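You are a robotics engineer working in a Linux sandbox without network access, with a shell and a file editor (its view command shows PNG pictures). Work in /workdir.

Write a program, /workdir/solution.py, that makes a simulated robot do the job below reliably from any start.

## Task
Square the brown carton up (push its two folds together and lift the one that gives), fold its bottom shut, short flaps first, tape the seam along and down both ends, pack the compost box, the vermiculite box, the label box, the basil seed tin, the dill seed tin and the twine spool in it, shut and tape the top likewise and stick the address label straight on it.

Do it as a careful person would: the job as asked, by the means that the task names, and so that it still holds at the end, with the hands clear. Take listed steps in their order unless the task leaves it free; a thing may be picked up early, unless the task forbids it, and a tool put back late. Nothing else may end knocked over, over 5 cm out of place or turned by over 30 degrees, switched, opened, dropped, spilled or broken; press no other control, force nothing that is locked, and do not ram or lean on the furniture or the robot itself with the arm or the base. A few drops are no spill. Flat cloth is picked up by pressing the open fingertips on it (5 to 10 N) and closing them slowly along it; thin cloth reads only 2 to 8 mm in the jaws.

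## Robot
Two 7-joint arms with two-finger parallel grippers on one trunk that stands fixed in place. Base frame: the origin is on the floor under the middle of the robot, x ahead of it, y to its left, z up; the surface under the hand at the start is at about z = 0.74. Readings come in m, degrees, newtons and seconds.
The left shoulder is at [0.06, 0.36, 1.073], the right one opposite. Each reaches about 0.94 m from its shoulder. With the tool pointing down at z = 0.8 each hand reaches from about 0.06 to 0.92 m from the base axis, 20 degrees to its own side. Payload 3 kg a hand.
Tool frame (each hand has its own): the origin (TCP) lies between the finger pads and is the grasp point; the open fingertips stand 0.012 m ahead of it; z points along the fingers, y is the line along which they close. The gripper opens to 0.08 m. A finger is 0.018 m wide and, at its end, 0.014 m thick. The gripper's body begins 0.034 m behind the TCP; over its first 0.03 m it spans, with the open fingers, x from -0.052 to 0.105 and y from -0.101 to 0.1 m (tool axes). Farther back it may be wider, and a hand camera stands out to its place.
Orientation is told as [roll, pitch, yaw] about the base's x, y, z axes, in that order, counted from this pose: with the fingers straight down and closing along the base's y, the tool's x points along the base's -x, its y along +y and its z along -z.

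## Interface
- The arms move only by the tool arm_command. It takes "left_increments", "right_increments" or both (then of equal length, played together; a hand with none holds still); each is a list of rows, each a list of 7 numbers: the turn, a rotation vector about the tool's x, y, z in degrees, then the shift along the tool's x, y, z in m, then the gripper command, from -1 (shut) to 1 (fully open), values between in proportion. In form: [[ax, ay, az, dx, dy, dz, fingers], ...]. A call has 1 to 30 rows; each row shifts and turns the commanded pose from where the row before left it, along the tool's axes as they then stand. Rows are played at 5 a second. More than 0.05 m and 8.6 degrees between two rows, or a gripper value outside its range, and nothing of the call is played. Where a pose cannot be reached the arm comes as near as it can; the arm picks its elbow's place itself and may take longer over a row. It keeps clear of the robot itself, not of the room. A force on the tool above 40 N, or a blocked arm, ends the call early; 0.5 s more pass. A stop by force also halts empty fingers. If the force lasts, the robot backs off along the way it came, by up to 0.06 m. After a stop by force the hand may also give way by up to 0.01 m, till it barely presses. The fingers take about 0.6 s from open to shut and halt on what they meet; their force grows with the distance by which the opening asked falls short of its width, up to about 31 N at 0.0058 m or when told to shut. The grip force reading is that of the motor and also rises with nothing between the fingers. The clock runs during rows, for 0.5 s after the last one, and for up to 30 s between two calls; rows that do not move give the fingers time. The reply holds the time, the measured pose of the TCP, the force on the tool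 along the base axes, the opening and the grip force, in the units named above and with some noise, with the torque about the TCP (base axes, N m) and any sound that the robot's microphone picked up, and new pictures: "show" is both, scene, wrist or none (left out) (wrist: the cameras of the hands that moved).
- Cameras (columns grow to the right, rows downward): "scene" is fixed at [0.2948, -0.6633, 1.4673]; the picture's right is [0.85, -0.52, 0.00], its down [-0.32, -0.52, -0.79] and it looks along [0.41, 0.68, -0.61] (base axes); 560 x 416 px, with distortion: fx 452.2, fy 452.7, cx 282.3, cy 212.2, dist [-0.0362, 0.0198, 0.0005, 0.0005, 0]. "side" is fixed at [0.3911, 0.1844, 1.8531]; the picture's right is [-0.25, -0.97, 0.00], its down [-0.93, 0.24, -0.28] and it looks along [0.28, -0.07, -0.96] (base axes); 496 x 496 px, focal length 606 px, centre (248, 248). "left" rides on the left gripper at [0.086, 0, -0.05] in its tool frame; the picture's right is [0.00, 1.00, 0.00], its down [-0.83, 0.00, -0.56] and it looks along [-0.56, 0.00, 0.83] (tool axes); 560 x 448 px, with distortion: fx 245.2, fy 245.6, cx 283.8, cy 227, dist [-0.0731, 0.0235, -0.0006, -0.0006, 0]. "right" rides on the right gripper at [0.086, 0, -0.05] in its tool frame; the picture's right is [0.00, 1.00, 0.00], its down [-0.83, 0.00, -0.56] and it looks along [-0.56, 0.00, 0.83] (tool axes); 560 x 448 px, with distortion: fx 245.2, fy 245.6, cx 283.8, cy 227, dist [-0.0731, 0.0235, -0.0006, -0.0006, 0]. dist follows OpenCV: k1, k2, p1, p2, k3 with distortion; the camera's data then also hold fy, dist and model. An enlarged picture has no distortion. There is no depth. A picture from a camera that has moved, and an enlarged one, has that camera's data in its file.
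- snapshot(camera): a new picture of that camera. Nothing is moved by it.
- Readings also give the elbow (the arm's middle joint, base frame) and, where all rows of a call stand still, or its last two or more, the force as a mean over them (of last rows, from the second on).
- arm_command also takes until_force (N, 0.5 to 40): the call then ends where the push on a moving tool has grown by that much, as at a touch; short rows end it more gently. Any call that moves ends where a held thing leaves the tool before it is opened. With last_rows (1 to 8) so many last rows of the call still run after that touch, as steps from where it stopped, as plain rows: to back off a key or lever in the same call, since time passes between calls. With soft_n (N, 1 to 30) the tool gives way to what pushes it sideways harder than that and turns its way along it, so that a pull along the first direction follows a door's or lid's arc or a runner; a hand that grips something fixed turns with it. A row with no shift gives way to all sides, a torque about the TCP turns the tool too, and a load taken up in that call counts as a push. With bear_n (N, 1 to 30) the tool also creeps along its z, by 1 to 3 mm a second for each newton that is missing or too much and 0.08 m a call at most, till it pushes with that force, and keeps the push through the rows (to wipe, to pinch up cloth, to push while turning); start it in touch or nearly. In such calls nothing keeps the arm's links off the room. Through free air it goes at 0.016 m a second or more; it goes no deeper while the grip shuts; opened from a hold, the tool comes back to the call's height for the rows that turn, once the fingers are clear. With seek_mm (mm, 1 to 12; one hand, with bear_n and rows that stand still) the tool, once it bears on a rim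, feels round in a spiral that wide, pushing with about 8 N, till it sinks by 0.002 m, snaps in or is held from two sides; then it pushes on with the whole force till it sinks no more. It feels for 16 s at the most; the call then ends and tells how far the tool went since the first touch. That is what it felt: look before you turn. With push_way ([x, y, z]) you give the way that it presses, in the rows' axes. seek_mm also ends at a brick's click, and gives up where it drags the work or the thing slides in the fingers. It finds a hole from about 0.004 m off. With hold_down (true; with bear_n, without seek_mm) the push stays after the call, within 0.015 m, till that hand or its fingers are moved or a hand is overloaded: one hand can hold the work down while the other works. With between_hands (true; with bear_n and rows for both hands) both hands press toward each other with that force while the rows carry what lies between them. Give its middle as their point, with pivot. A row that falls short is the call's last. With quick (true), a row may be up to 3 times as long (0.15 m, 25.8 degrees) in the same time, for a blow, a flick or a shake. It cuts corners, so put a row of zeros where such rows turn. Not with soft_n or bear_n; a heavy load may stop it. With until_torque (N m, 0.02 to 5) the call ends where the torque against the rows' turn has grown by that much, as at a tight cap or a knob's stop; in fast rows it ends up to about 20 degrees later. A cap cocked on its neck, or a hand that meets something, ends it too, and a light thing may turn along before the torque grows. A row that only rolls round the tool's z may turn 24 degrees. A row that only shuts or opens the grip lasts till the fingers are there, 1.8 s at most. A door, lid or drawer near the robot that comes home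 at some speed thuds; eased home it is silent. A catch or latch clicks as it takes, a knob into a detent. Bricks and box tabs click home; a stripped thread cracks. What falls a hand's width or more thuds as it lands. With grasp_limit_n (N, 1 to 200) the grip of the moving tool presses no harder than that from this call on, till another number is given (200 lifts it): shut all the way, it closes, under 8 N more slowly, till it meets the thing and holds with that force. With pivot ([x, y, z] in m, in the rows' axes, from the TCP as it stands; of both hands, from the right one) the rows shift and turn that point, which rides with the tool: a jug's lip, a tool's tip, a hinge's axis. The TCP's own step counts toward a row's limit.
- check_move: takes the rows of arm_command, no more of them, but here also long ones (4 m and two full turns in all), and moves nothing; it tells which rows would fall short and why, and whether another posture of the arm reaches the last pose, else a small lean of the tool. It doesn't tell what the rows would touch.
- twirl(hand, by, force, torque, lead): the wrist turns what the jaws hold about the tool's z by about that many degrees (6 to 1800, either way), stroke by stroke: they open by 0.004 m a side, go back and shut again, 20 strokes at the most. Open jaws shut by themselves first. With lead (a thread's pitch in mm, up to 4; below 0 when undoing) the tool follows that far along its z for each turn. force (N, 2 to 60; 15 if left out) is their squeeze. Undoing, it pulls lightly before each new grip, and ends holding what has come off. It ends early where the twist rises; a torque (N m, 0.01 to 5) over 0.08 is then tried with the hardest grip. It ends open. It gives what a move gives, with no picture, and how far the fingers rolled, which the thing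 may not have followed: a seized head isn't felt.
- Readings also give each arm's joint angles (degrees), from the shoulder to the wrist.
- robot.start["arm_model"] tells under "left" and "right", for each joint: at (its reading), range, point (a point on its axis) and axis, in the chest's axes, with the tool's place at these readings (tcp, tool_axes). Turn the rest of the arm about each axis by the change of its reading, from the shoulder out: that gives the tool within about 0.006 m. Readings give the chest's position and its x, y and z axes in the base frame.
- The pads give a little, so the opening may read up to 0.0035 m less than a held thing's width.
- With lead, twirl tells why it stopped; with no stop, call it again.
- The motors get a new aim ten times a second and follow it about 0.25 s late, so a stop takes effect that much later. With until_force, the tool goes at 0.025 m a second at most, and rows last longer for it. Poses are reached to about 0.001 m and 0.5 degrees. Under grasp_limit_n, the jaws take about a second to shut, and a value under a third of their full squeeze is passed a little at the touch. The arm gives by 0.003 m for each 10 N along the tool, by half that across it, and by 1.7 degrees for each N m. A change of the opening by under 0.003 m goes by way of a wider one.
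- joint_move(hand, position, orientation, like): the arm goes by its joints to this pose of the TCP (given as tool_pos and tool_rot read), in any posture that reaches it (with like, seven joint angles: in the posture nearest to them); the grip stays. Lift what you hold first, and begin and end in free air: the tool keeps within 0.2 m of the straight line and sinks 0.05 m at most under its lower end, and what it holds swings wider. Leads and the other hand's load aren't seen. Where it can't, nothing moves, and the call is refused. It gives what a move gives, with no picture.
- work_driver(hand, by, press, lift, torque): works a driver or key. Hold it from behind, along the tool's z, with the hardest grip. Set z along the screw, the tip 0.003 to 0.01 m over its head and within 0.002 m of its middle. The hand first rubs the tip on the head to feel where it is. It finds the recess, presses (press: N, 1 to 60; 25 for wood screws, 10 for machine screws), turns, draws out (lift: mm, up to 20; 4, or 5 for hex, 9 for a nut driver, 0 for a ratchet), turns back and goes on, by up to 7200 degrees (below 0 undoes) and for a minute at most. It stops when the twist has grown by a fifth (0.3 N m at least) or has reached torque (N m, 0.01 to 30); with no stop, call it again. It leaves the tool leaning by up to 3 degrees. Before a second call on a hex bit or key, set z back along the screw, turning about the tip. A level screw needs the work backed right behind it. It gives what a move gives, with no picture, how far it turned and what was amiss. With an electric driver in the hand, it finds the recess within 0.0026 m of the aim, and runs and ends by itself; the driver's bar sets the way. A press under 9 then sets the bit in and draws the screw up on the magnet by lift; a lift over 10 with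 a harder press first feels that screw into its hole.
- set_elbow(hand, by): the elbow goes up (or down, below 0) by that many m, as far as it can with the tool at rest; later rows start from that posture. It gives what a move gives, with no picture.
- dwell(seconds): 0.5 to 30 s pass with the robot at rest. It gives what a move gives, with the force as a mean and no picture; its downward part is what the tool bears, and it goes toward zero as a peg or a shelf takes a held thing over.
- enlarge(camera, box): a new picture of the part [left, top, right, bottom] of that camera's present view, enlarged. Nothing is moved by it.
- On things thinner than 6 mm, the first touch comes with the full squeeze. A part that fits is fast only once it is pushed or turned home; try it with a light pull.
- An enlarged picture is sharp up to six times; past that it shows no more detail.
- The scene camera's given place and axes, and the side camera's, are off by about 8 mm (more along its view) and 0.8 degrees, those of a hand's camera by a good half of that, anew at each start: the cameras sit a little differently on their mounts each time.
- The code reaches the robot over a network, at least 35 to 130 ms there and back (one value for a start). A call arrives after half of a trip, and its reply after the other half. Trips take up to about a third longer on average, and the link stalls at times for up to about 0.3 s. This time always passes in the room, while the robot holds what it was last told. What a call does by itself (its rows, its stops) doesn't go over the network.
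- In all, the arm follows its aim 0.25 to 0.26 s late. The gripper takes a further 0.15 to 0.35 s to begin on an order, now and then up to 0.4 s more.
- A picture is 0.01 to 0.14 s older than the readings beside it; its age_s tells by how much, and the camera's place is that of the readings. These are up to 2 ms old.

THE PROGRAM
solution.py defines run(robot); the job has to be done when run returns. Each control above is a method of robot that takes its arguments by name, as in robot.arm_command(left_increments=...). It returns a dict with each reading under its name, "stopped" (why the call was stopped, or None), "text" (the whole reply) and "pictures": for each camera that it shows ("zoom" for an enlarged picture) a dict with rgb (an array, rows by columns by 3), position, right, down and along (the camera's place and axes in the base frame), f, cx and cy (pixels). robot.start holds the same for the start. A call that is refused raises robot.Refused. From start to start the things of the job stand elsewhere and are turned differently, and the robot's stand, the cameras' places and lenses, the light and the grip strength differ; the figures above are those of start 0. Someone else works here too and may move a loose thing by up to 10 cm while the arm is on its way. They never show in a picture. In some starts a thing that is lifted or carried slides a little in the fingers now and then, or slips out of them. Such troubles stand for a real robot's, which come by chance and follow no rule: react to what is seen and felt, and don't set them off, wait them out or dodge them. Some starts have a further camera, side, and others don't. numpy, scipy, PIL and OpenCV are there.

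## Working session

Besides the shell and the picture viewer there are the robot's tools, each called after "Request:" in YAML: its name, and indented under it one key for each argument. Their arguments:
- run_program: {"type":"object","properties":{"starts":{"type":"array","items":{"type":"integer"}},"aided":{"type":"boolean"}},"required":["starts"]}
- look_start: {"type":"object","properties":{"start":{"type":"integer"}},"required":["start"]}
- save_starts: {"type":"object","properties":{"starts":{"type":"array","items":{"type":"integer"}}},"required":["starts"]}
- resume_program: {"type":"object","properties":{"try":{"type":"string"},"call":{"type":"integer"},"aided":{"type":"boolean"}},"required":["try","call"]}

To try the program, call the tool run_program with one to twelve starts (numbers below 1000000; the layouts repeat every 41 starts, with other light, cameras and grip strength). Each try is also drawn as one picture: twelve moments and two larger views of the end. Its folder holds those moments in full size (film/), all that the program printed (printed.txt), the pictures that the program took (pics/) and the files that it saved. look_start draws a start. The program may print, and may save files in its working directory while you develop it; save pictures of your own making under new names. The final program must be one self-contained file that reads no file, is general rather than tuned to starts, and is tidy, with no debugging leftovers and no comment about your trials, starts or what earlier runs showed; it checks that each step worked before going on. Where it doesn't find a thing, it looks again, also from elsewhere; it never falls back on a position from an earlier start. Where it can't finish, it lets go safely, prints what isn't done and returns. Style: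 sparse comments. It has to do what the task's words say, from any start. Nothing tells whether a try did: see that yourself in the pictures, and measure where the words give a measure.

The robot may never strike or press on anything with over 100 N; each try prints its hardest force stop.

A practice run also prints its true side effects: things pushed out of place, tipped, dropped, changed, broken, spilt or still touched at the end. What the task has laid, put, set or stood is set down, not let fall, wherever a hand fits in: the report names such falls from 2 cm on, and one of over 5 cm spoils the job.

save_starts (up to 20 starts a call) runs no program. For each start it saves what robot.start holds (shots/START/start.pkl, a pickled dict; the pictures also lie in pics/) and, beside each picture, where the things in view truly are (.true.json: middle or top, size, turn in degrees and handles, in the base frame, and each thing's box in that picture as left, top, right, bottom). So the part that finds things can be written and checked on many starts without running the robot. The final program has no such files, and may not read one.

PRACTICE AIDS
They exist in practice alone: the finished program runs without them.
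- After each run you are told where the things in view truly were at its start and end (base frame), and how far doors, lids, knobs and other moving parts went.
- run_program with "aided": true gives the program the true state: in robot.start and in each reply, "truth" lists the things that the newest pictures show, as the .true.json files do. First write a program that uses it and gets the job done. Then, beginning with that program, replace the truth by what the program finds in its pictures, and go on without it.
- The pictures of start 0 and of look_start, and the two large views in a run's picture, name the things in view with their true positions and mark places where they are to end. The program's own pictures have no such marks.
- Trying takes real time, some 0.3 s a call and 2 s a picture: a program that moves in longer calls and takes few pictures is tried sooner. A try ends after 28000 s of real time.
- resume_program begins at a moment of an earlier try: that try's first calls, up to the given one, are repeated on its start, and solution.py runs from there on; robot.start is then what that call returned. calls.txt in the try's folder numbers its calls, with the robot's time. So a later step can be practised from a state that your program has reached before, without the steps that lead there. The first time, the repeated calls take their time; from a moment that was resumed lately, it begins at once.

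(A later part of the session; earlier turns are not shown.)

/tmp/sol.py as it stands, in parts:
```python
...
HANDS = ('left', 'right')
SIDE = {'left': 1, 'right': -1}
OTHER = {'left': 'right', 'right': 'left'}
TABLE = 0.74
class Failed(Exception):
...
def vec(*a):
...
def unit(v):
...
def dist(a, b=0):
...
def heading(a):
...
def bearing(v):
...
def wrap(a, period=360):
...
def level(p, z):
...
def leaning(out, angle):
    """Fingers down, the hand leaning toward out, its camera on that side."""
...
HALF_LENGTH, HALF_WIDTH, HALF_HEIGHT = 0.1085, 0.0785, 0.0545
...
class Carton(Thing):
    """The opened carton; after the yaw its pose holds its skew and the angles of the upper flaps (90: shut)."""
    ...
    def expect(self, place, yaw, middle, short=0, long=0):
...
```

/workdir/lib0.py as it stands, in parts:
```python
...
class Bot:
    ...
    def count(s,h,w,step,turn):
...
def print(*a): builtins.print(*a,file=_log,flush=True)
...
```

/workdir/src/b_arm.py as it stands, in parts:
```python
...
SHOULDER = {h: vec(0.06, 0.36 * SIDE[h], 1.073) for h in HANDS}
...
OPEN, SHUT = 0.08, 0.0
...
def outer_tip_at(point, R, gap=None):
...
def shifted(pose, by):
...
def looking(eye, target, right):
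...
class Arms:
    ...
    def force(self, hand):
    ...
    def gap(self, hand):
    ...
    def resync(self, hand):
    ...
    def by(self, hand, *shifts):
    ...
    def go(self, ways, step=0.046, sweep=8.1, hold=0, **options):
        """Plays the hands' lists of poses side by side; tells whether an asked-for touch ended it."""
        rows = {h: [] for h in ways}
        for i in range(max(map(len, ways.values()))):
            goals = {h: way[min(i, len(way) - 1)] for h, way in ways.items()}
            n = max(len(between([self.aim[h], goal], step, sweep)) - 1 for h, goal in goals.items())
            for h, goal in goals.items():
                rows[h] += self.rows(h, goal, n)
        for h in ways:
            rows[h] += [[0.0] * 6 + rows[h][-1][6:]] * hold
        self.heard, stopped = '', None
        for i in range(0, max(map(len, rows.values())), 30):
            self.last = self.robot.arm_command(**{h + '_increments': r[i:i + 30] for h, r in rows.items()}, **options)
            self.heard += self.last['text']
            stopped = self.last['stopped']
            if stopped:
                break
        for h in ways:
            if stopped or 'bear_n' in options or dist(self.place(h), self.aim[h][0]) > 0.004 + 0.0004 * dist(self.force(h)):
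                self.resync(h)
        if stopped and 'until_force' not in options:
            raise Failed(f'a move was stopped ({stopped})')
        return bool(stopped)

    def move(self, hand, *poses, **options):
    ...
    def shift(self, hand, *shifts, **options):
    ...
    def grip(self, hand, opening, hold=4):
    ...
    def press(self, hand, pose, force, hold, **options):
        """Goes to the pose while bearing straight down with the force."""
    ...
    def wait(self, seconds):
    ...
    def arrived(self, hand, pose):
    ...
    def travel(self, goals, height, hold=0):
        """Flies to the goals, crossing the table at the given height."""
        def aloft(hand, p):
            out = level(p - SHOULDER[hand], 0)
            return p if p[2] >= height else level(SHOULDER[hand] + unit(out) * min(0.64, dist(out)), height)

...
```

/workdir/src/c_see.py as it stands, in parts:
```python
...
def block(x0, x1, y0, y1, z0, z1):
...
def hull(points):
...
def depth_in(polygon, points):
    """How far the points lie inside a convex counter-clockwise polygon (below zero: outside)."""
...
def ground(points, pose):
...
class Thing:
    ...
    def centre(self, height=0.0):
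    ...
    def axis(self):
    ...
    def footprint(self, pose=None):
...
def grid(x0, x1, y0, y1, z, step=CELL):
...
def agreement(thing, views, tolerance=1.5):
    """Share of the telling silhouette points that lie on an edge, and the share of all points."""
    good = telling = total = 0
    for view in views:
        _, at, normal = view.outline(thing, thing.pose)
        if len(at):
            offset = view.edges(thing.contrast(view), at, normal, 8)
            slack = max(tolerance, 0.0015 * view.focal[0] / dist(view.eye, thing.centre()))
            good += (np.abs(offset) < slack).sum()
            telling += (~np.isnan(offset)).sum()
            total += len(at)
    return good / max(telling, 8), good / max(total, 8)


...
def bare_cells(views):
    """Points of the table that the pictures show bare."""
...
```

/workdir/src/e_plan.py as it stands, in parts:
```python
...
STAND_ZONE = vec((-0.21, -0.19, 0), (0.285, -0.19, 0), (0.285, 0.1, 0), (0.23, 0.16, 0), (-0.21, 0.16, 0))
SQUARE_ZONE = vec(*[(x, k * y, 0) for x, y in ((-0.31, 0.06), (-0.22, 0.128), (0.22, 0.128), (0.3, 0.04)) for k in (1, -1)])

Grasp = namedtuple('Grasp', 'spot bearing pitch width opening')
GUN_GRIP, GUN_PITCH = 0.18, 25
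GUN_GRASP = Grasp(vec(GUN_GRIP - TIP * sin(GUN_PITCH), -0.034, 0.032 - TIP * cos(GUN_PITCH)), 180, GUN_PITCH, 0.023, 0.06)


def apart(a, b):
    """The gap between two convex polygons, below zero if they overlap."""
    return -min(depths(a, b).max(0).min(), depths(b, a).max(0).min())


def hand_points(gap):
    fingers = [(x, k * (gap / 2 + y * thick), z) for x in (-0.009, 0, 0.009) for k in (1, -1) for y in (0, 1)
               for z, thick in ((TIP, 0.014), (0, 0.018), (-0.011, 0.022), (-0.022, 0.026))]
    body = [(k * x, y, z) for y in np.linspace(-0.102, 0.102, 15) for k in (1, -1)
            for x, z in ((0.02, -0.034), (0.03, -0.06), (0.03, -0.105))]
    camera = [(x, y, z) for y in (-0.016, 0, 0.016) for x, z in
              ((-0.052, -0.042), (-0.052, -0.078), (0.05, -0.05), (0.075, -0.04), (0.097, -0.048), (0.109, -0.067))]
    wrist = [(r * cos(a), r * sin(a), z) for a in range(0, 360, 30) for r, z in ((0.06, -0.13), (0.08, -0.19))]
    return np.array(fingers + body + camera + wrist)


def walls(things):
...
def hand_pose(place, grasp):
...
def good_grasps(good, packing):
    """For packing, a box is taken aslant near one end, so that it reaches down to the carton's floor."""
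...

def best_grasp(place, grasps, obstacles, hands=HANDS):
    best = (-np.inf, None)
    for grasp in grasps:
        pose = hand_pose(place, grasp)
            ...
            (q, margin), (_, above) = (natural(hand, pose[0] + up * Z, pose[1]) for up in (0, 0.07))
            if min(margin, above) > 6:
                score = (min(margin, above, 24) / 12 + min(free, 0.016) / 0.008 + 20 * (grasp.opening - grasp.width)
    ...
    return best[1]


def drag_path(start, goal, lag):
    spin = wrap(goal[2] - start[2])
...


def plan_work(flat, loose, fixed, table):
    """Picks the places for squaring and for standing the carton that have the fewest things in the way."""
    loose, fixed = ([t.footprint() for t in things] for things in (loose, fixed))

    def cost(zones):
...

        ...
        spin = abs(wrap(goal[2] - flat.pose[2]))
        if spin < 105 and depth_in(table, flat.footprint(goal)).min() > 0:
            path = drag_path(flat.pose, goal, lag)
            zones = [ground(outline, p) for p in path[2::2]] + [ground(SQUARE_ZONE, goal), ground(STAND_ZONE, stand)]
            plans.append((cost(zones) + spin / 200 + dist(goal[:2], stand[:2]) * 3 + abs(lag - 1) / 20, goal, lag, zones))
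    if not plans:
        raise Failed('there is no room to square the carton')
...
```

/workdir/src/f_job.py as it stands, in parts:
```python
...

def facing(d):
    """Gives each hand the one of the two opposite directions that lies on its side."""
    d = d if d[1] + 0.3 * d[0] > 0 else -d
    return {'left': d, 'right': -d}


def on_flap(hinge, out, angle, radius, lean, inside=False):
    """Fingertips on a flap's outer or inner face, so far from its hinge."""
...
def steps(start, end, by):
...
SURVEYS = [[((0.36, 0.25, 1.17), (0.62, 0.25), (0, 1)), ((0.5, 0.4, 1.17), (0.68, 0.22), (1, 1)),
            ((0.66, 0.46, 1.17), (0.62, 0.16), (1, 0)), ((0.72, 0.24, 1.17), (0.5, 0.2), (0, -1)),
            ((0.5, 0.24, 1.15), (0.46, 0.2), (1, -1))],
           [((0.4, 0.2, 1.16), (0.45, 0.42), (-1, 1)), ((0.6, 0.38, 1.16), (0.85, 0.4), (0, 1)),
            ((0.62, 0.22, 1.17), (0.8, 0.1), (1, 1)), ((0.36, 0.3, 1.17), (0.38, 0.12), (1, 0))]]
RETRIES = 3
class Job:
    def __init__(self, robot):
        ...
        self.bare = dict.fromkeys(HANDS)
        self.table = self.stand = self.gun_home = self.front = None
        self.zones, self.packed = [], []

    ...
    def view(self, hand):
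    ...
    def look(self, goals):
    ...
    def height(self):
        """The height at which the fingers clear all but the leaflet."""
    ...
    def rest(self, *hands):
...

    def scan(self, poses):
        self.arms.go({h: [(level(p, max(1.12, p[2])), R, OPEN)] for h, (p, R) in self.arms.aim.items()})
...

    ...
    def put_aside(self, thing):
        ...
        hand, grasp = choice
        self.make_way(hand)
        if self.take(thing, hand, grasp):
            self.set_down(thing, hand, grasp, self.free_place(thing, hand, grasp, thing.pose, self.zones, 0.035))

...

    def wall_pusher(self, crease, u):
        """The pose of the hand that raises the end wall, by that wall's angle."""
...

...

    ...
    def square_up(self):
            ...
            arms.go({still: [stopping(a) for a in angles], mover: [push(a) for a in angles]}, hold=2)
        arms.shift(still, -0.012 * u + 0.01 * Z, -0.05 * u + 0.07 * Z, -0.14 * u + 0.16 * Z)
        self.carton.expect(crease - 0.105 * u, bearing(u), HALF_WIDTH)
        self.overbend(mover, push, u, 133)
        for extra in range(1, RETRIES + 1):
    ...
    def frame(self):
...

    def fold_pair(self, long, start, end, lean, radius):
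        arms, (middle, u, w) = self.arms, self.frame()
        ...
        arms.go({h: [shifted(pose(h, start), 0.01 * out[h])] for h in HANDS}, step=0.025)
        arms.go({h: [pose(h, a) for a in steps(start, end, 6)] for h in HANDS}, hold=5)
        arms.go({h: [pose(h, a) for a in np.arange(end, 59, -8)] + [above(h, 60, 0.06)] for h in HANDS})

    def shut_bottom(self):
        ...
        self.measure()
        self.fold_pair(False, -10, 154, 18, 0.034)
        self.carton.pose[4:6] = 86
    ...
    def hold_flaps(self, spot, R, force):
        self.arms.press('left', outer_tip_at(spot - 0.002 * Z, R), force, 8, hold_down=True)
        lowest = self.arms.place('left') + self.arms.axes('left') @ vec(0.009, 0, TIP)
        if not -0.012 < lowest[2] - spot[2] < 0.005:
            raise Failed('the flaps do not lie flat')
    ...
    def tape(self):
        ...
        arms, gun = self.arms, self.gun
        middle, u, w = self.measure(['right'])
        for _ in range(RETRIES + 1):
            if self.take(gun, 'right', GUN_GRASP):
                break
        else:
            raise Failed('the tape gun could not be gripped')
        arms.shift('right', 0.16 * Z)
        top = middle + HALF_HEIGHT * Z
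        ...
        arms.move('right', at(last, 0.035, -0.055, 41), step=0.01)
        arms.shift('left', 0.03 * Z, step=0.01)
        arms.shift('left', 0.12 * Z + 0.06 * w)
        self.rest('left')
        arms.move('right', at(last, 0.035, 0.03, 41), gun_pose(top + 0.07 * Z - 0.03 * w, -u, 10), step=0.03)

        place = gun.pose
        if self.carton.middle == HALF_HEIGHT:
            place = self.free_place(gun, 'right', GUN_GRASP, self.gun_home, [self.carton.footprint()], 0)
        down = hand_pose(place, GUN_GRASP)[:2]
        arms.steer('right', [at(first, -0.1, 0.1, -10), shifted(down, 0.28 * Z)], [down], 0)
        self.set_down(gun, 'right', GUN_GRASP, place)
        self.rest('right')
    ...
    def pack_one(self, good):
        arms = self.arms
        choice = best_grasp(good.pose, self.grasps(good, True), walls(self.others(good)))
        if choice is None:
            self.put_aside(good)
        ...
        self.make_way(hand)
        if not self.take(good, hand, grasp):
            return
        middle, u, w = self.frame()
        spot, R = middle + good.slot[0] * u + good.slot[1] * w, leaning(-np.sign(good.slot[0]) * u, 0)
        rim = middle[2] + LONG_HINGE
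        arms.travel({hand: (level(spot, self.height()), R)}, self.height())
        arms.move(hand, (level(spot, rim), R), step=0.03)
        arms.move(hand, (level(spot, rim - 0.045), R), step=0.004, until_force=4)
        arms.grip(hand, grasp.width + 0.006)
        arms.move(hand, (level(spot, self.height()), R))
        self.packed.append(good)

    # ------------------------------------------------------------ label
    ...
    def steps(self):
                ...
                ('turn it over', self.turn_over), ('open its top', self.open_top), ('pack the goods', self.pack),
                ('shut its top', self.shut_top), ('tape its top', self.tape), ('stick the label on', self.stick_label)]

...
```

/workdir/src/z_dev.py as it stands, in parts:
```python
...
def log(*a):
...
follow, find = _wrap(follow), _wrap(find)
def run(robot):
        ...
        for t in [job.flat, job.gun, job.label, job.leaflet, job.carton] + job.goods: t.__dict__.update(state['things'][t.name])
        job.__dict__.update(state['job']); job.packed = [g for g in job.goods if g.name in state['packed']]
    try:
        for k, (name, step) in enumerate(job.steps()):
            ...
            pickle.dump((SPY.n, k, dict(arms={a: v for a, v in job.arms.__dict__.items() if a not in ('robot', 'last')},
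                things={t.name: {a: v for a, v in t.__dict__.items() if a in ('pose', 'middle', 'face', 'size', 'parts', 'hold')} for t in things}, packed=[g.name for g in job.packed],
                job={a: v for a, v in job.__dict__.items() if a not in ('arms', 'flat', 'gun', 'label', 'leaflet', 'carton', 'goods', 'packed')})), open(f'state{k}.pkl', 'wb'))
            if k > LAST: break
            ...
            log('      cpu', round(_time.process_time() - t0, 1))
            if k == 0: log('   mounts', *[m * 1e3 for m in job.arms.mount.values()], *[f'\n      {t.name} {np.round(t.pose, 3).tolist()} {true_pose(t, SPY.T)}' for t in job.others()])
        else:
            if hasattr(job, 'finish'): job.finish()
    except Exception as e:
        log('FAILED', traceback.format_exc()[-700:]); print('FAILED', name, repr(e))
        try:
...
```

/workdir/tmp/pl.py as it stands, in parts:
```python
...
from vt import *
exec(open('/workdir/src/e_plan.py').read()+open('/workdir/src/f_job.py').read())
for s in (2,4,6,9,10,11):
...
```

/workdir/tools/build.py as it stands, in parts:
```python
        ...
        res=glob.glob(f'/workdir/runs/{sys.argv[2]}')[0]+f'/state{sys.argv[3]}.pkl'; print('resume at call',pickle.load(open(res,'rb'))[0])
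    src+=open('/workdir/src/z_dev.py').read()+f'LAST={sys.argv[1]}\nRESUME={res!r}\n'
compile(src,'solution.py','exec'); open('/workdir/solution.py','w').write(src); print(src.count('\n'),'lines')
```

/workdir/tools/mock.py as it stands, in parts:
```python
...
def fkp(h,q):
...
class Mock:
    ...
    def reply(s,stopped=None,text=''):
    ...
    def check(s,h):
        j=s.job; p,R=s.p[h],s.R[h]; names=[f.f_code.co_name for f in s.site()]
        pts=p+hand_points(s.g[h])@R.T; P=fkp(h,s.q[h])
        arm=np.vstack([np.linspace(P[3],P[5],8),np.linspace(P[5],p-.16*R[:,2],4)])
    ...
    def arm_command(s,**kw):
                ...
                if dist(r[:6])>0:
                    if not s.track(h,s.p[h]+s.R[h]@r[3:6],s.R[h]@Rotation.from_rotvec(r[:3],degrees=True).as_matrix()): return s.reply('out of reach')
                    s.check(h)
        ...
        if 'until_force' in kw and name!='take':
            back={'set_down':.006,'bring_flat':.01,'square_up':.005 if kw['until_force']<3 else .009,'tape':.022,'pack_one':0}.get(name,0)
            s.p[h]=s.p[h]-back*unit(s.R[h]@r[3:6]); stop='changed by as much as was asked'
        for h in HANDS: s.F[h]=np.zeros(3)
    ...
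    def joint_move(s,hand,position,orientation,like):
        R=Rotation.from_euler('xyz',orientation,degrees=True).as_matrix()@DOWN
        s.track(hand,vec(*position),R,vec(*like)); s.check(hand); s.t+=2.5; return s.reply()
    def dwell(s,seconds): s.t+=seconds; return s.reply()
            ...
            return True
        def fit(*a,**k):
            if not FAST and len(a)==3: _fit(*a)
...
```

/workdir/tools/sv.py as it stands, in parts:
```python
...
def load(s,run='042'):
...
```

View /workdir/tmp/a.png

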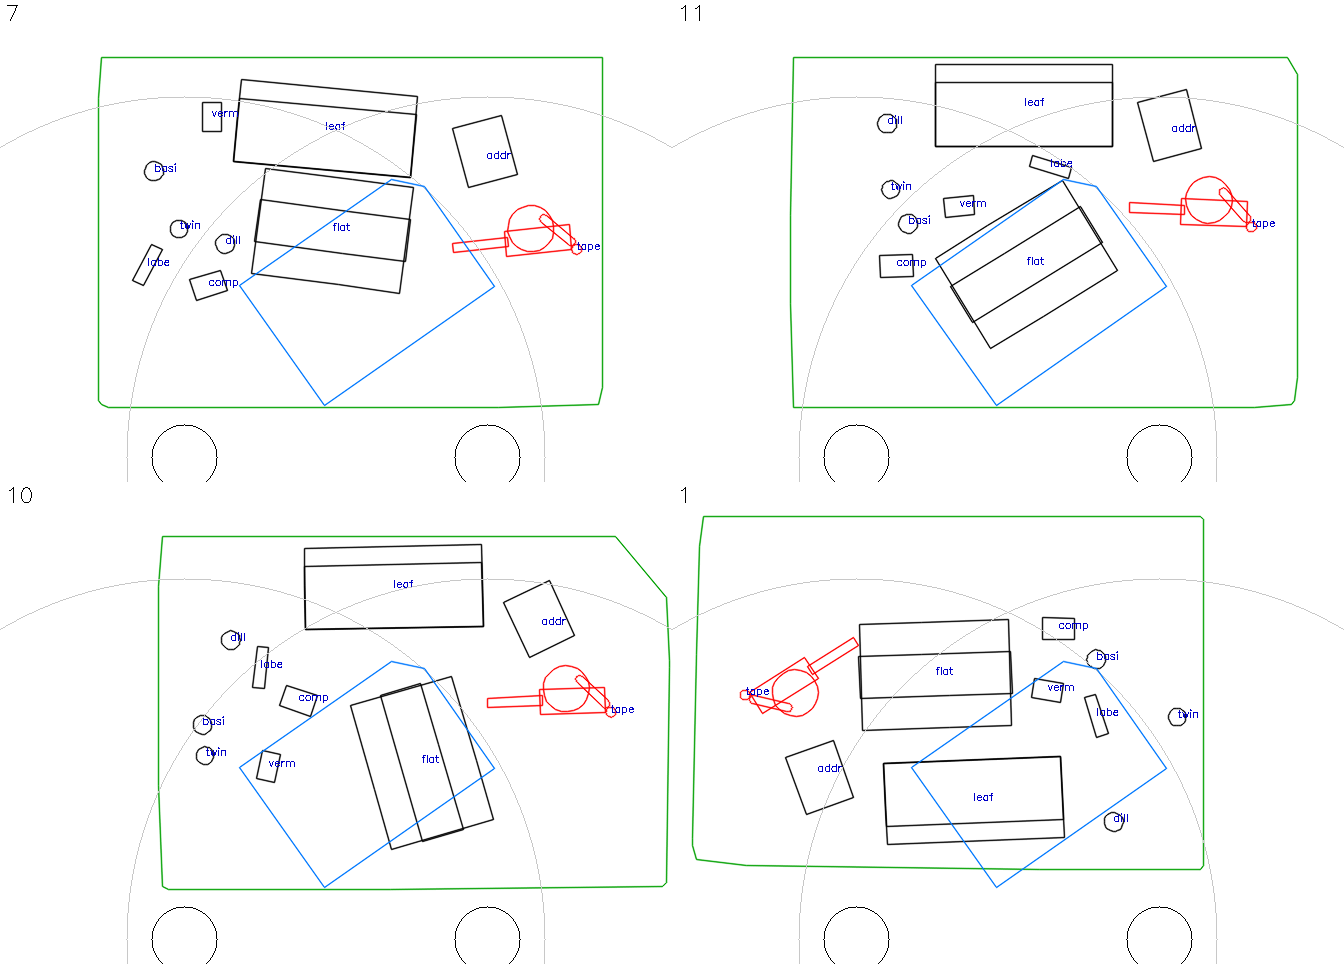

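```bash
cd /workdir
python3 - <<'E'
def sub(fn,pairs):
    s=open(fn).read()
    for a,b in pairs:
        assert s.count(a)==1,(fn,a,s.count(a)); s=s.replace(a,b)
    open(fn,'w').write(s)
sub('src/b_arm.py',[("""        if stopped and 'until_force' not in options:
            raise Failed(f'a move was stopped ({stopped})')""","""        if stopped and 'as was asked' not in stopped:
            raise Failed(stopped.split(';')[0])"""),
("min(0.64, dist(out))","np.clip(dist(out), 0.36, 0.64)")])
sub('src/c_see.py',[("0.0015 * view.focal[0]","0.0025 * view.focal[0]")])
sub('src/e_plan.py',[("((0.06, -0.13), (0.08, -0.19))","((0.06, -0.13), (0.08, -0.19), (0.11, -0.23))"),
("def best_grasp(place, grasps, obstacles, hands=HANDS):","""def good_touches(good):
    return [Grasp(good.size[2] * Z, b, pitch, 0.002, 0.002) for b in range(0, 360, 30) for pitch in (0, 14, 28)]


def best_grasp(place, grasps, obstacles, hands=HANDS, least=6):"""),
("if min(margin, above) > 6:","if min(margin, above) > least:"),
("""

Grasp = namedtuple""","""
PEEL_ZONE = block(-0.225, -0.125, -0.032, 0.032, 0, 0)

Grasp = namedtuple"""),
("""            zones = [ground(outline, p) for p in path[2::2]] + [ground(SQUARE_ZONE, goal), ground(STAND_ZONE, stand)]
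            plans.append((cost(zones) + spin / 200 + dist(goal[:2], stand[:2]) * 3 + abs(lag - 1) / 20, goal, lag, zones))
""","""            swept, needed = [ground(outline, p) for p in path[2::2]], [ground(SQUARE_ZONE, goal), ground(STAND_ZONE, stand)]
            effort = spin / 200 + dist(goal[:2], stand[:2]) * 3 + abs(lag - 1) / 20
            plans.append((cost(swept + needed) + 5 * stuck_in(swept) + effort, goal, lag, swept, needed))
"""),
("def plan_work(flat, loose, fixed, table):","def plan_work(flat, loose, stuck, fixed, table):"),
("""    loose, fixed = ([t.footprint() for t in things] for things in (loose, fixed))
""","""    loose, stuck, fixed = ([t.footprint() for t in things] for things in (loose, stuck, fixed))

    def stuck_in(zones):
        return sum(min(apart(zone, shape) for zone in zones) < 0.015 for shape in stuck)
"""),
])
s=open('src/f_job.py').read()
a=s.index("    def scan(self, poses):"); b=s.index("    def wall_pusher(")
s=s[:a]+'''    def free_hands(self):
        return ['right'] if self.holding else HANDS

    def make_way(self, hand):
        if OTHER[hand] in self.free_hands() and self.arms.place(OTHER[hand])[1] * SIDE[hand] > -0.35:
            self.rest(OTHER[hand])

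    def scan(self, poses):
        views = []
        for eye, target, right in poses:
            views += self.look({h: (*looking(vec(*eye) * (1, m, 1), vec(target[0], m * target[1], TABLE),
                                             vec(m * right[0], right[1], 0)), OPEN)
                                for h, m in SIDE.items() if h in self.free_hands()})
        return views

    def box(self):
        return self.flat if self.carton.pose is None else self.carton

    def others(self, thing=None):
        things = [self.box(), self.gun, self.label, self.leaflet] + [g for g in self.goods if g not in self.packed]
        return [t for t in things if t is not thing and t.pose is not None]

    def survey(self):
        """Finds all things, and with them how the cameras sit on the hands."""
        things = [self.flat, self.gun, self.label, self.leaflet] + self.goods
        arms, flat, mounts, views = self.arms, self.flat, list(self.arms.mount.values()), []
        arms.go({h: [(level(p, max(1.12, p[2])), R)] for h, (p, R) in arms.aim.items()})
        for poses in SURVEYS:
            views += self.scan(poses)
            bare = bare_cells(views)
            self.table = bare[hull(bare), :2]
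            for thing in things:
                if thing.pose is None and find(thing, views, self.table, taken=self.others(), tolerance=5):
                    if thing is flat:
                        fit([flat], views, (10, 5), mounts)
            fit([t for t in self.others() if t is not self.leaflet], views, (6, 4, 3), mounts)
            missing = [t.name for t in things if t.pose is None]
            if not missing:
                break
        else:
            raise Failed('not found: ' + ', '.join(missing))
        before = flat.pose
        close = self.look({h: shifted(hand_pose(before, t), 0.12 * Z) for h, t in flat_touches(before).items()})
        fit([flat], close, (14, 10, 6))
        if agreement(flat, close, 8)[0] > 0.7 and not moved(flat, before):
            flat.pose = before
            fit([t for t in things if t is not self.leaflet], views + close, (10, 6, 4, 3), mounts)
        else:
            self.locate(flat, 'left')
        for hand in HANDS:
            arms.resync(hand)

    def overhead(self, hand, place, height):
        out = level(place - SHOULDER[hand], 0)
        eye = level(SHOULDER[hand] + unit(out) * np.clip(dist(out) - 0.1, 0.3, 0.58), height)
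        return (*looking(eye, level(place, TABLE), np.cross(Z, out)), OPEN)

    def locate(self, thing, hand, views=None):
        """Finds a thing again: in the given pictures, else from above its last place, else from all round."""
        def spot(views, near):
            return (follow(thing, views) and (near is not None or not thing.sided)
                    or find(thing, views, self.table, near, self.others(thing)))

        if views and spot(views, thing.pose):
            return
        self.make_way(hand)
        if spot(self.look({hand: self.overhead(hand, thing.centre(), 1.16)}), thing.pose):
            return
        if not any(spot(self.scan(poses), None) for poses in SURVEYS):
            raise Failed(f'the {thing.name} is not to be found')

    def measure(self):
        """Looks at the carton from both sides; returns its middle, its axis and its cross axis."""
        carton, middle = self.carton, self.frame()[0]
        views = self.look({h: (*looking(level(middle + 0.29 * SIDE[h] * Y, max(1.14, middle[2] + 0.33)),
                                        middle + 0.05 * Z, SIDE[h] * X), OPEN) for h in self.free_hands()})
        if not (follow(carton, views) or find(carton, views, self.table, carton.pose, self.others(carton))):
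            raise Failed('the carton is not as it should be')
        return self.frame()

    # ------------------------------------------------------------ handling things

    def choose(self, thing, place=None, packing=False, **options):
        """The best hand and grasp for a thing at a place, or None; for packing, with the open carton standing by."""
        grasps = [GUN_GRASP] if thing is self.gun else good_grasps(thing, packing)
        others = self.others(thing)
        if packing and self.box() is self.flat:
            others[0] = Carton()
            others[0].expect(self.stand, self.stand[2], HALF_HEIGHT, 0, -80)
        return best_grasp(thing.pose if place is None else place, grasps, walls(others), **options)

    def approach(self, thing, touches, above):
        """Brings the hands over a thing and looks; False if it is no longer where that was planned for."""
        planned = thing.pose
        goals = {h: shifted(hand_pose(planned, t), (above - t.spot[2]) * Z) for h, t in touches.items()}
        self.locate(thing, next(iter(touches)), self.look(goals))
        if moved(thing, planned):
            return False
        if not all(self.arms.arrived(h, goal) for h, goal in goals.items()):
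            self.arms.travel(goals, self.height())
        return True

    def take(self, thing, hand, grasp):
        arms = self.arms
        self.make_way(hand)
        above = 0.1 if thing is self.gun else 0.07
        if not self.approach(thing, {hand: grasp}, above):
            return False
        pose = hand_pose(thing.pose, grasp)
        arms.move(hand, shifted(pose, (above - 0.015 - grasp.spot[2]) * Z))
        if not arms.move(hand, pose, until_force=6):
            arms.grip(hand, SHUT)
            if -0.007 < arms.gap(hand) - grasp.width < 0.003:
                self.homes.setdefault(thing, thing.pose)
                self.held = thing, hand, grasp
                arms.shift(hand, 0.02 * Z, 0.07 * Z, step=0.025, hold=1)
                self.check_hold()
                return True
            arms.grip(hand, grasp.opening)
        arms.shift(hand, 0.07 * Z, step=0.025)
        return False

    def gripping(self):
        _, hand, grasp = self.held
        return self.arms.gap(hand) > grasp.width - 0.009

    def check_hold(self):
        if not self.gripping():
            raise Failed(f'the {self.held[0].name} slipped out of the fingers')

    def set_down(self, place):
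        arms, (thing, hand, grasp) = self.arms, self.held
        p, R, opening = hand_pose(place, grasp)
        arms.travel({hand: (p + 0.06 * Z, R)}, self.height())
        arms.move(hand, (p + 0.022 * Z, R), step=0.02)
        arms.move(hand, (p - 0.006 * Z, R), step=0.004, until_force=2.5)
        self.check_hold()
        arms.grip(hand, opening, 3)
        thing.pose, self.held = place, None
        arms.shift(hand, 0.02 * Z, 0.07 * Z, hold=1)
        self.locate(thing, hand, [self.view(hand)])

    def free_place(self, thing, near, zones, spacing, suits, spins=(0,)):
        """The pose nearest to the given one that keeps off the zones and other things, and suits."""
        shapes = [t.footprint() for t in self.others(thing)]
        offsets = np.vstack([grid(-0.45, 0.45, -0.54, 0.54, spin, 0.015).reshape(-1, 3) for spin in spins])
        places = near + offsets[np.argsort(np.hypot(*offsets.T[:2]) + np.abs(offsets[:, 2]) / 600)]
        inside = (depth_in(self.table, places) > 0.01) & (np.max([depth_in(s, places) for s in zones + shapes], 0) < 0)
        for place in places[inside]:
            shape = thing.footprint(place)
            if (all(apart(shape, zone) > 0.015 for zone in zones) and all(apart(shape, s) > spacing for s in shapes)
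                    and depth_in(self.table, shape).min() > (0 if thing is self.gun else 0.04) and suits(place)):
                return place
        raise Failed(f'there is no free place for the {thing.name}')

    def place_aside(self, thing, hand, grasp, near, spacing=0.03):
        obstacles = walls(self.others(thing))

        def suits(place):
            return (best_grasp(place, [grasp], obstacles, [hand], 14)
                    and (thing is self.gun or self.choose(thing, place, True, least=14)))

        return self.free_place(thing, near, self.zones, spacing, suits, range(-90, 91, 15) if thing.period else (0,))

    def put_aside(self, thing):
        choice = self.choose(thing)
        if choice is None:
            self.draw_out(thing)
        elif self.take(thing, *choice):
            self.set_down(self.place_aside(thing, *choice, thing.pose))

    def drag(self, thing, touches, path):
        """Slides a thing along a path under the fingertips."""
        arms, sink = self.arms, {}
        arms.go({h: [shifted(hand_pose(thing.pose, t), 0.012 * Z)] for h, t in touches.items()})
        for hand, touch in touches.items():
            pose = hand_pose(thing.pose, touch)
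            arms.move(hand, shifted(pose, -0.01 * Z), until_force=4)
            sink[hand] = (arms.place(hand) - pose[0]) * Z - 0.0025 * Z
        arms.go({h: [shifted(hand_pose(p, t), sink[h]) for p in path] for h, t in touches.items()}, step=0.02, sweep=5)
        arms.go({h: arms.by(h, 0.02 * Z, (0.11 if thing is self.flat else 0.06) * Z) for h in touches}, hold=1)
        thing.pose = path[-1]
        self.locate(thing, next(iter(touches)), [self.view(h) for h in touches])

    def draw_out(self, thing):
        """Slides a good that no hand can grip where it lies to where one can."""
        others = self.others(thing)
        choice = thing is not self.gun and best_grasp(thing.pose, good_touches(thing), walls(others))
        if not choice:
            raise Failed(f'no hand gets at the {thing.name}')
        hand, touch = choice

        def suits(place):
            path = np.linspace(thing.pose, place, 8)[1:]
            return (all(apart(thing.footprint(p), t.footprint()) > 0.003 for p in path for t in others)
                    and self.choose(thing, place, least=10)
                    and all(best_grasp(p, [touch], walls(others), [hand]) for p in path))

        self.make_way(hand)
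        if self.approach(thing, {hand: touch._replace(opening=0.06)}, 0.09):
            self.drag(thing, {hand: touch}, [thing.pose] * 2 + [self.free_place(thing, thing.pose, [], 0.015, suits)])

    def clear_zones(self, packing=False):
        """Puts aside what lies in the zones and, if asked, the goods that would be out of reach for packing."""
        for _ in range(16):
            blocking = [t for t in self.others() if (t is self.gun or t in self.goods)
                        and (min(apart(zone, t.footprint()) for zone in self.zones) < 0.01
                             or packing and t is not self.gun and not self.choose(t, packing=True))]
            if not blocking:
                return
            self.put_aside(next(filter(self.choose, blocking), blocking[0]))
        raise Failed('the work place could not be cleared')

    def put_back(self):
        for thing, home in self.homes.items():
            for _ in range(RETRIES):
                if thing not in self.packed and moved(thing, home, 0.025, 12):
                    choice = self.choose(thing)
                    if choice and self.take(thing, *choice):
                        self.set_down(home)
            if thing not in self.packed and moved(thing, home, 0.025, 12):
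                raise Failed(f'the {thing.name} is not back in its place')
        self.rest(*HANDS)

    # ------------------------------------------------------------ squaring

    def bring_flat(self):
        """Clears a work place and slides the flat carton there."""
        flat, loose = self.flat, [self.gun] + self.goods
        for _ in range(RETRIES + 1):
            stuck = [t for t in loose if not self.choose(t)]
            self.stand, goal, lag, swept, needed = plan_work(flat, loose, stuck, [self.label, self.leaflet], self.table)
            self.zones = swept + needed
            for thing in loose * 2:
                if min(apart(zone, thing.footprint()) for zone in swept) < 0.01:
                    self.put_aside(thing)
            touches = flat_touches(goal)
            if min(apart(zone, t.footprint()) for zone in swept for t in loose) > 0.009 and self.approach(flat, touches, 0.12):
                self.drag(flat, touches, drag_path(flat.pose, goal, lag))
                if not moved(flat, goal, 0.02, 8):
                    self.zones = needed
                    self.clear_zones(packing=True)
                    return
        raise Failed('the flat carton did not slide to the work place')

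'''+s[b:]
open('src/f_job.py','w').write(s)
sub('src/e_plan.py',[("def drag_path(","""def flat_touches(pose):
    left = 0 if facing(heading(pose[2]))['left'] @ heading(pose[2]) > 0 else 180
    return {h: Grasp(0.12 * heading(b) + 0.0115 * Z, b, 0, 0.06, 0.06) for h, b in zip(HANDS, (left, 180 - left))}


def moved(thing, pose, shift=0.012, spin=8):
    return dist(thing.pose[:2], pose[:2]) > shift or thing.period > 0 and abs(wrap(thing.pose[2] - pose[2])) > spin


def drag_path("""),
("def apart(a, b):",'''def facing(d):
    """Gives each hand the one of the two opposite directions that lies on its side."""
    d = d if d[1] + 0.3 * d[0] > 0 else -d
    return {'left': d, 'right': -d}


def apart(a, b):''')])
sub('src/f_job.py',[('''def facing(d):
    """Gives each hand the one of the two opposite directions that lies on its side."""
    d = d if d[1] + 0.3 * d[0] > 0 else -d
    return {'left': d, 'right': -d}


''',''),
("""        self.table = self.stand = self.gun_home = self.front = None
        self.zones, self.packed = [], []""","""        self.table = self.stand = self.front = self.held = None
        self.zones, self.packed, self.homes = [], [], {}
        self.holding = False"""),
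("""    def fold_pair(self, long, start, end, lean, radius):""","""    def fold_pair(self, long, start, end, lean, radius, stay=1):"""),
("""for a in steps(start, end, 6)] for h in HANDS}, hold=5)
""","""for a in steps(start, end, 6)] for h in HANDS})
        arms.wait(stay)
"""),
("self.fold_pair(False, -10, 154, 18, 0.034)","self.fold_pair(False, -10, 157, 18, 0.034, 10)"),
("""        self.arms.press('left', outer_tip_at(spot - 0.002 * Z, R), force, 8, hold_down=True)
""","""        self.arms.press('left', outer_tip_at(spot - 0.002 * Z, R), force, 8, hold_down=True)
        self.holding = True
"""),
("""        middle, u, w = self.measure(['right'])
        for _ in range(RETRIES + 1):
            if self.take(gun, 'right', GUN_GRASP):
                break
        else:
            raise Failed('the tape gun could not be gripped')
""","""        middle, u, w = self.frame()
        if not any(self.take(gun, 'right', GUN_GRASP) for _ in range(RETRIES + 1)):
            raise Failed('the tape gun could not be gripped')
"""),
("""        arms.shift('left', 0.03 * Z, step=0.01)
        arms.shift('left', 0.12 * Z + 0.06 * w)
""","""        arms.shift('left', 0.03 * Z, step=0.01)
        self.holding = False
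        arms.shift('left', 0.12 * Z + 0.06 * w)
"""),
("""        place = gun.pose
        if self.carton.middle == HALF_HEIGHT:
            place = self.free_place(gun, 'right', GUN_GRASP, self.gun_home, [self.carton.footprint()], 0)
""","""        place = gun.pose
        if self.packed:
            self.zones = [self.carton.footprint(), ground(PEEL_ZONE, self.label.pose)]
            place = self.place_aside(gun, 'right', GUN_GRASP, self.homes[gun], 0)
"""),
("self.set_down(gun, 'right', GUN_GRASP, place)","self.set_down(place)"),
("""        choice = best_grasp(good.pose, self.grasps(good, True), walls(self.others(good)))
""","""        choice = self.choose(good, packing=True)
"""),
("""        self.make_way(hand)
        if not self.take(good, hand, grasp):""","""        if not self.take(good, hand, grasp):"""),
("""        arms.grip(hand, grasp.width + 0.006)
        arms.move(hand, (level(spot, self.height()), R))
        self.packed.append(good)
""","""        self.check_hold()
        arms.grip(hand, grasp.width + 0.006)
        self.packed.append(good)
        self.held = None
        arms.move(hand, (level(spot, self.height()), R))
"""),
("('stick the label on', self.stick_label)]","""('stick the label on', self.stick_label),
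                ('put things back', self.put_back)]

    def let_go(self):
        \"\"\"After a mishap: sets down or looks for what was held, and lifts the hands.\"\"\"
        arms = self.arms
        for hand in self.free_hands():
            arms.resync(hand)
            push = arms.force(hand)
            arms.shift(hand, 0.008 * unit(push) * (dist(push) > 4) + 0.01 * Z, 0.05 * Z, step=0.015)
        if self.held:
            thing, hand, grasp = self.held
            if self.gripping():
                self.set_down(self.place_aside(thing, hand, grasp, thing.pose, 0))
            else:
                self.held = None
                arms.grip(hand, OPEN, 2)
                if dist(arms.place(hand)[:2], hand_pose(thing.pose, grasp)[0][:2]) > 0.05:
                    thing.pose = vec(*arms.place(hand)[:2], thing.pose[2])
                self.locate(thing, hand)

    def attempt(self, step):
        for tries_left in range(RETRIES + 3, -1, -1):
            try:
                return step()
            except Failed as trouble:
                print(f'{trouble}')
                slipped = self.held and not self.gripping()
                self.let_go()
                if not (tries_left and slipped):
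                    raise"""),
])
sub('src/z_dev.py',[("job.packed = [g for g in job.goods if g.name in state['packed']]","job.packed = [g for g in job.goods if g.name in state['packed']]\n        job.homes = {t: state['homes'][t.name] for t in [job.gun, job.label, job.leaflet] + job.goods if t.name in state['homes']}"),
("packed=[g.name for g in job.packed],","packed=[g.name for g in job.packed], homes={t.name: p for t, p in job.homes.items()},"),
("'goods', 'packed')}","'goods', 'packed', 'homes')}"),
("        else:\n            if hasattr(job, 'finish'): job.finish()\n",""),
("            if k == 0: log(","            if k == 0: pickle.dump(({t.name: t.pose for t in job.others()}, job.table), open('layout.pkl', 'wb'))\n            if k == 0: log(")])
sub('tools/mock.py',[("return s.reply('out of reach')","return s.reply()"),("'bring_flat':.01,","'drag':.01,"),
("stop='changed by as much as was asked'","stop='changed by as much as was asked'"),
("        def fit(*a,**k):","        if FAST: agreement=lambda *a:(1,1)\n        def fit(*a,**k):")])
E
python3 tools/mock.py 2 3 4 5 6 7 8 9 10 11 12
```

```text
2 done 379 calls 805 s; cpu 10
     17 survey:1021 arms close 0.127 
     20 bring_flat:1216>approach:1074 arms close 0.004 
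3 done 382 calls 805 s; cpu 11
     65 square_up:1277 left hand near vermiculite box -0.006 
     66 square_up:1278 left hand near vermiculite box -0.002 
4 done 392 calls 826 s; cpu 12
     77 square_up:1277 left hand near basil seed tin -0.001 
     78 square_up:1278 left hand near basil seed tin -0.001 
     271 pack:1516>pack_one:1527>take:1085>approach:1074 right hand near carton -0.0 
5 done 365 calls 772 s; cpu 11
     25 bring_flat:1214>put_aside:1147>take:1090 GUN near flat carton 0.003 
6 done 369 calls 785 s; cpu 11
     72 stand_up:1339>tumble:1331 left JUMP -105.0 
     74 stand_up:1339>tumble:1333 right hand near leaflet 0.005 
7 done 401 calls 839 s; cpu 12
     44 >clear_zones:1189>put_aside:1146>draw_out:1178>approach:1074 left hand near leaflet 0.004 
     46 1220>clear_zones:1189>put_aside:1146>draw_out:1179>drag:1153 left hand near leaflet 0.005 
     47 1220>clear_zones:1189>put_aside:1146>draw_out:1179>drag:1156 left hand near leaflet 0.004 
     48 1220>clear_zones:1189>put_aside:1146>draw_out:1179>drag:1158 left hand near leaflet 0.004 
     92 stand_up:1339>tumble:1331 left JUMP -105.0 
     93 stand_up:1339>tumble:1332 right hand near leaflet -0.006 
     94 stand_up:1339>tumble:1333 right hand near leaflet -0.017 
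     225 pack:1516>pack_one:1527>take:1089 left hand near leaflet 0.006 
     226 pack:1516>pack_one:1527>take:1090 left hand near leaflet 0.006 
8 done 381 calls 808 s; cpu 10
     85 stand_up:1339>tumble:1332 right hand near leaflet 0.006 
     86 stand_up:1339>tumble:1333 right hand near leaflet -0.003 
     218 pack:1516>pack_one:1527>take:1089 left hand near twine spool 0.005 
     219 pack:1516>pack_one:1527>take:1090 left hand near twine spool 0.005 
9 done 380 calls 807 s; cpu 11
     17 survey:1021 arms close 0.094 
     52 square_up:1277 right hand near tape gun 0.003 
     53 square_up:1278 right hand near tape gun -0.008 
     68 stand_up:1341>tumble:1320 right hand near address label 0.005 
     373 put_back:1198>set_down:1112 GUN near carton -0.006 
10 done 410 calls 858 s; cpu 15
     314 tape:1446><genexpr>:1446>take:1089 right hand near address label 0.007 
     315 tape:1446><genexpr>:1446>take:1090 right hand near address label 0.007 
     170 tape:1502>set_down:1114 right hand near address label 0.007 
     243 pack:1516>pack_one:1527>take:1089 right ARM near carton -0.011 
     244 pack:1516>pack_one:1527>take:1090 right ARM near carton -0.011 
     405 put_back:1198>set_down:1114 right hand near address label 0.007 
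11 FAILED square the carton the left arm cannot reach there ['square_up:1282', 'measure:1053', 'look:964', 'travel:333', 'fly:320', 'steer:293', 'route:168']
     54 bring_flat:1220>clear_zones:1189>put_aside:1147>take:1089 right hand near leaflet 0.006 
     73 square_up:1278 left margin 1.597 
     79 square_up:1282>measure:1053 left margin 3.437 
     79 square_up:1282>measure:1053 left UNREACHABLE -1 
12 done 385 calls 821 s; cpu 12
```

```bash
cd /workdir; cat > tmp/x.py <<'E'
import sys; sys.path.insert(0,'/workdir/tools')
from mock import *
for q in ([-142,-73,129,53,68,142,-93],[-148,-68,128,45,70,151,-86]):
    print(fkp('right',q)[3:])
for n in range(1,13):
    lay,tab=pickle.load(open(f'/workdir/tmp/lays/{n}.pkl','rb')); print(n,lay['leaflet'][0]-.0965,end='; ')
E
python3 tmp/x.py; python3 tools/mock.py -v 11 | tail -n 5
```

```text
[[ 0.35  -0.215  1.116]
 [ 0.734 -0.169  1.048]
 [ 0.734 -0.169  1.048]
 [ 0.667 -0.127  0.934]]
[[ 0.359 -0.25   1.144]
 [ 0.749 -0.204  1.146]
 [ 0.749 -0.204  1.146]
 [ 0.684 -0.152  1.035]]
1 0.2955228664620586; 2 0.8383221572608781; 3 0.7926396471332811; 4 0.8561302406563345; 5 0.8345563193185911; 6 0.7855923289222815; 7 0.7461270390648775; 8 0.7741241081140148; 9 0.7971597278339546; 10 0.80252814069994; 11 0.8021787496415103; 12 0.8922147430633566; 11 FAILED square the carton the left arm cannot reach there ['square_up:1282', 'measure:1053', 'look:964', 'travel:333', 'fly:320', 'steer:293', 'route:168']
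     54 bring_flat:1220>clear_zones:1189>put_aside:1147>take:1089 right hand near leaflet 0.006 
     73 square_up:1278 left margin 1.597 (array([0.243, 0.287, 0.916]), array([  28.,  -29.,  -45.,  173., -161.,  -22.,   89.]))
     79 square_up:1282>measure:1053 left margin 3.437 (array([0.243, 0.287, 0.946]), array([  18.,  -33.,  -32.,  172., -160.,  -29.,   92.]))
     79 square_up:1282>measure:1053 left UNREACHABLE -1 [0.243 0.287 0.976]
```

```bash
cd /workdir; cat > tools/ed.py <<'E'
def sub(fn,*pairs):
    fn='/workdir/'+fn; s=open(fn).read()
    for a,b in pairs:
        assert s.count(a)==1,(fn,a,s.count(a)); s=s.replace(a,b)
    open(fn,'w').write(s)
def cut(fn,a,b,new):
    fn='/workdir/'+fn; s=open(fn).read(); assert s.count(a)==1,(a,s.count(a)); i=s.index(a); j=s.index(b,i) if b else len(s)
    open(fn,'w').write(s[:i]+new+s[j:])
E
PYTHONPATH=tools python3 - <<'E'
from ed import *
sub('src/f_job.py',("""        arms.shift(still, -0.012 * u + 0.01 * Z, -0.05 * u + 0.07 * Z, -0.14 * u + 0.16 * Z)
        self.carton.expect(crease - 0.105 * u, bearing(u), HALF_WIDTH)
""","""        arms.shift(still, -0.01 * u + 0.01 * Z, -0.035 * u + 0.12 * Z)
        self.carton.expect(crease - 0.105 * u, bearing(u), HALF_WIDTH)
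        self.rest(still)
"""),
("close = self.look({h: shifted(hand_pose(before, t), 0.12 * Z) for h, t in flat_touches(before).items()})",
 "close = self.look({h: (flat.centre(0.14) + 0.13 * m * Y, leaning(m * Y, 0)) for h, m in SIDE.items()})"))
sub('src/e_plan.py',("((-0.31, 0.06), (-0.22, 0.128), (0.22, 0.128), (0.3, 0.04))","((-0.335, 0.04), (-0.25, 0.128), (0.22, 0.128), (0.3, 0.04))"),
("        if spin < 105 and depth_in","        left_end = heading(flat.pose[2] + flat_touches(goal)['left'].bearing)\n        if spin < 105 and left_end[1] > -0.1 and depth_in"))
sub('tools/mock.py',("pts=p+hand_points(s.g[h])@R.T;","pts=hand_points(s.g[h]); pts=p+pts[pts[:,2]>-.2]@R.T;"))
E
python3 tools/mock.py 2 3 4 5 6 7 8 9 10 11 12
```

```text
2 done 381 calls 805 s; cpu 10
3 done 383 calls 807 s; cpu 11
     66 square_up:1279 left hand near vermiculite box 0.006 
4 done 393 calls 825 s; cpu 12
     272 pack:1518>pack_one:1529>take:1086>approach:1075 right hand near carton -0.0 
5 done 366 calls 774 s; cpu 10
     25 bring_flat:1215>put_aside:1148>take:1091 GUN near flat carton 0.003 
6 done 370 calls 787 s; cpu 9
     73 stand_up:1341>tumble:1333 left JUMP -105.0 
7 done 406 calls 852 s; cpu 10
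     44 >clear_zones:1190>put_aside:1147>draw_out:1179>approach:1075 left hand near leaflet 0.004 
     46 1221>clear_zones:1190>put_aside:1147>draw_out:1180>drag:1154 left hand near leaflet 0.005 
     47 1221>clear_zones:1190>put_aside:1147>draw_out:1180>drag:1157 left hand near leaflet 0.004 
     48 1221>clear_zones:1190>put_aside:1147>draw_out:1180>drag:1159 left hand near leaflet 0.004 
     75 square_up:1281>rest:976 left JUMP -108.0 
     89 stand_up:1341>tumble:1321 left margin 0.824 
     97 stand_up:1341>tumble:1333 left JUMP -139.539 
     230 pack:1518>pack_one:1529>take:1090 left hand near leaflet 0.006 
     231 pack:1518>pack_one:1529>take:1091 left hand near leaflet 0.006 
8 done 381 calls 805 s; cpu 8
     218 pack:1518>pack_one:1529>take:1090 left hand near twine spool 0.005 
     219 pack:1518>pack_one:1529>take:1091 left hand near twine spool 0.005 
9 done 383 calls 810 s; cpu 8
     70 stand_up:1343>tumble:1322 right hand near address label 0.005 
     376 put_back:1199>set_down:1113 GUN near carton -0.006 
10 done 400 calls 836 s; cpu 9
     120 tape:1448><genexpr>:1448>take:1090 right hand near address label 0.007 
     121 tape:1448><genexpr>:1448>take:1091 right hand near address label 0.007 
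     160 tape:1504>set_down:1115 right hand near address label 0.007 
     233 pack:1518>pack_one:1529>take:1090 right ARM near carton -0.015 
     234 pack:1518>pack_one:1529>take:1091 right ARM near carton -0.015 
     395 put_back:1199>set_down:1115 right hand near address label 0.007 
11 done 409 calls 863 s; cpu 10
     54 bring_flat:1221>clear_zones:1190>put_aside:1148>take:1090 right hand near leaflet 0.006 
     74 square_up:1281>rest:976 left JUMP -108.0 
     88 stand_up:1341>tumble:1321 left margin 0.824 
     96 stand_up:1341>tumble:1333 left JUMP -153.529 
12 done 386 calls 819 s; cpu 8
```

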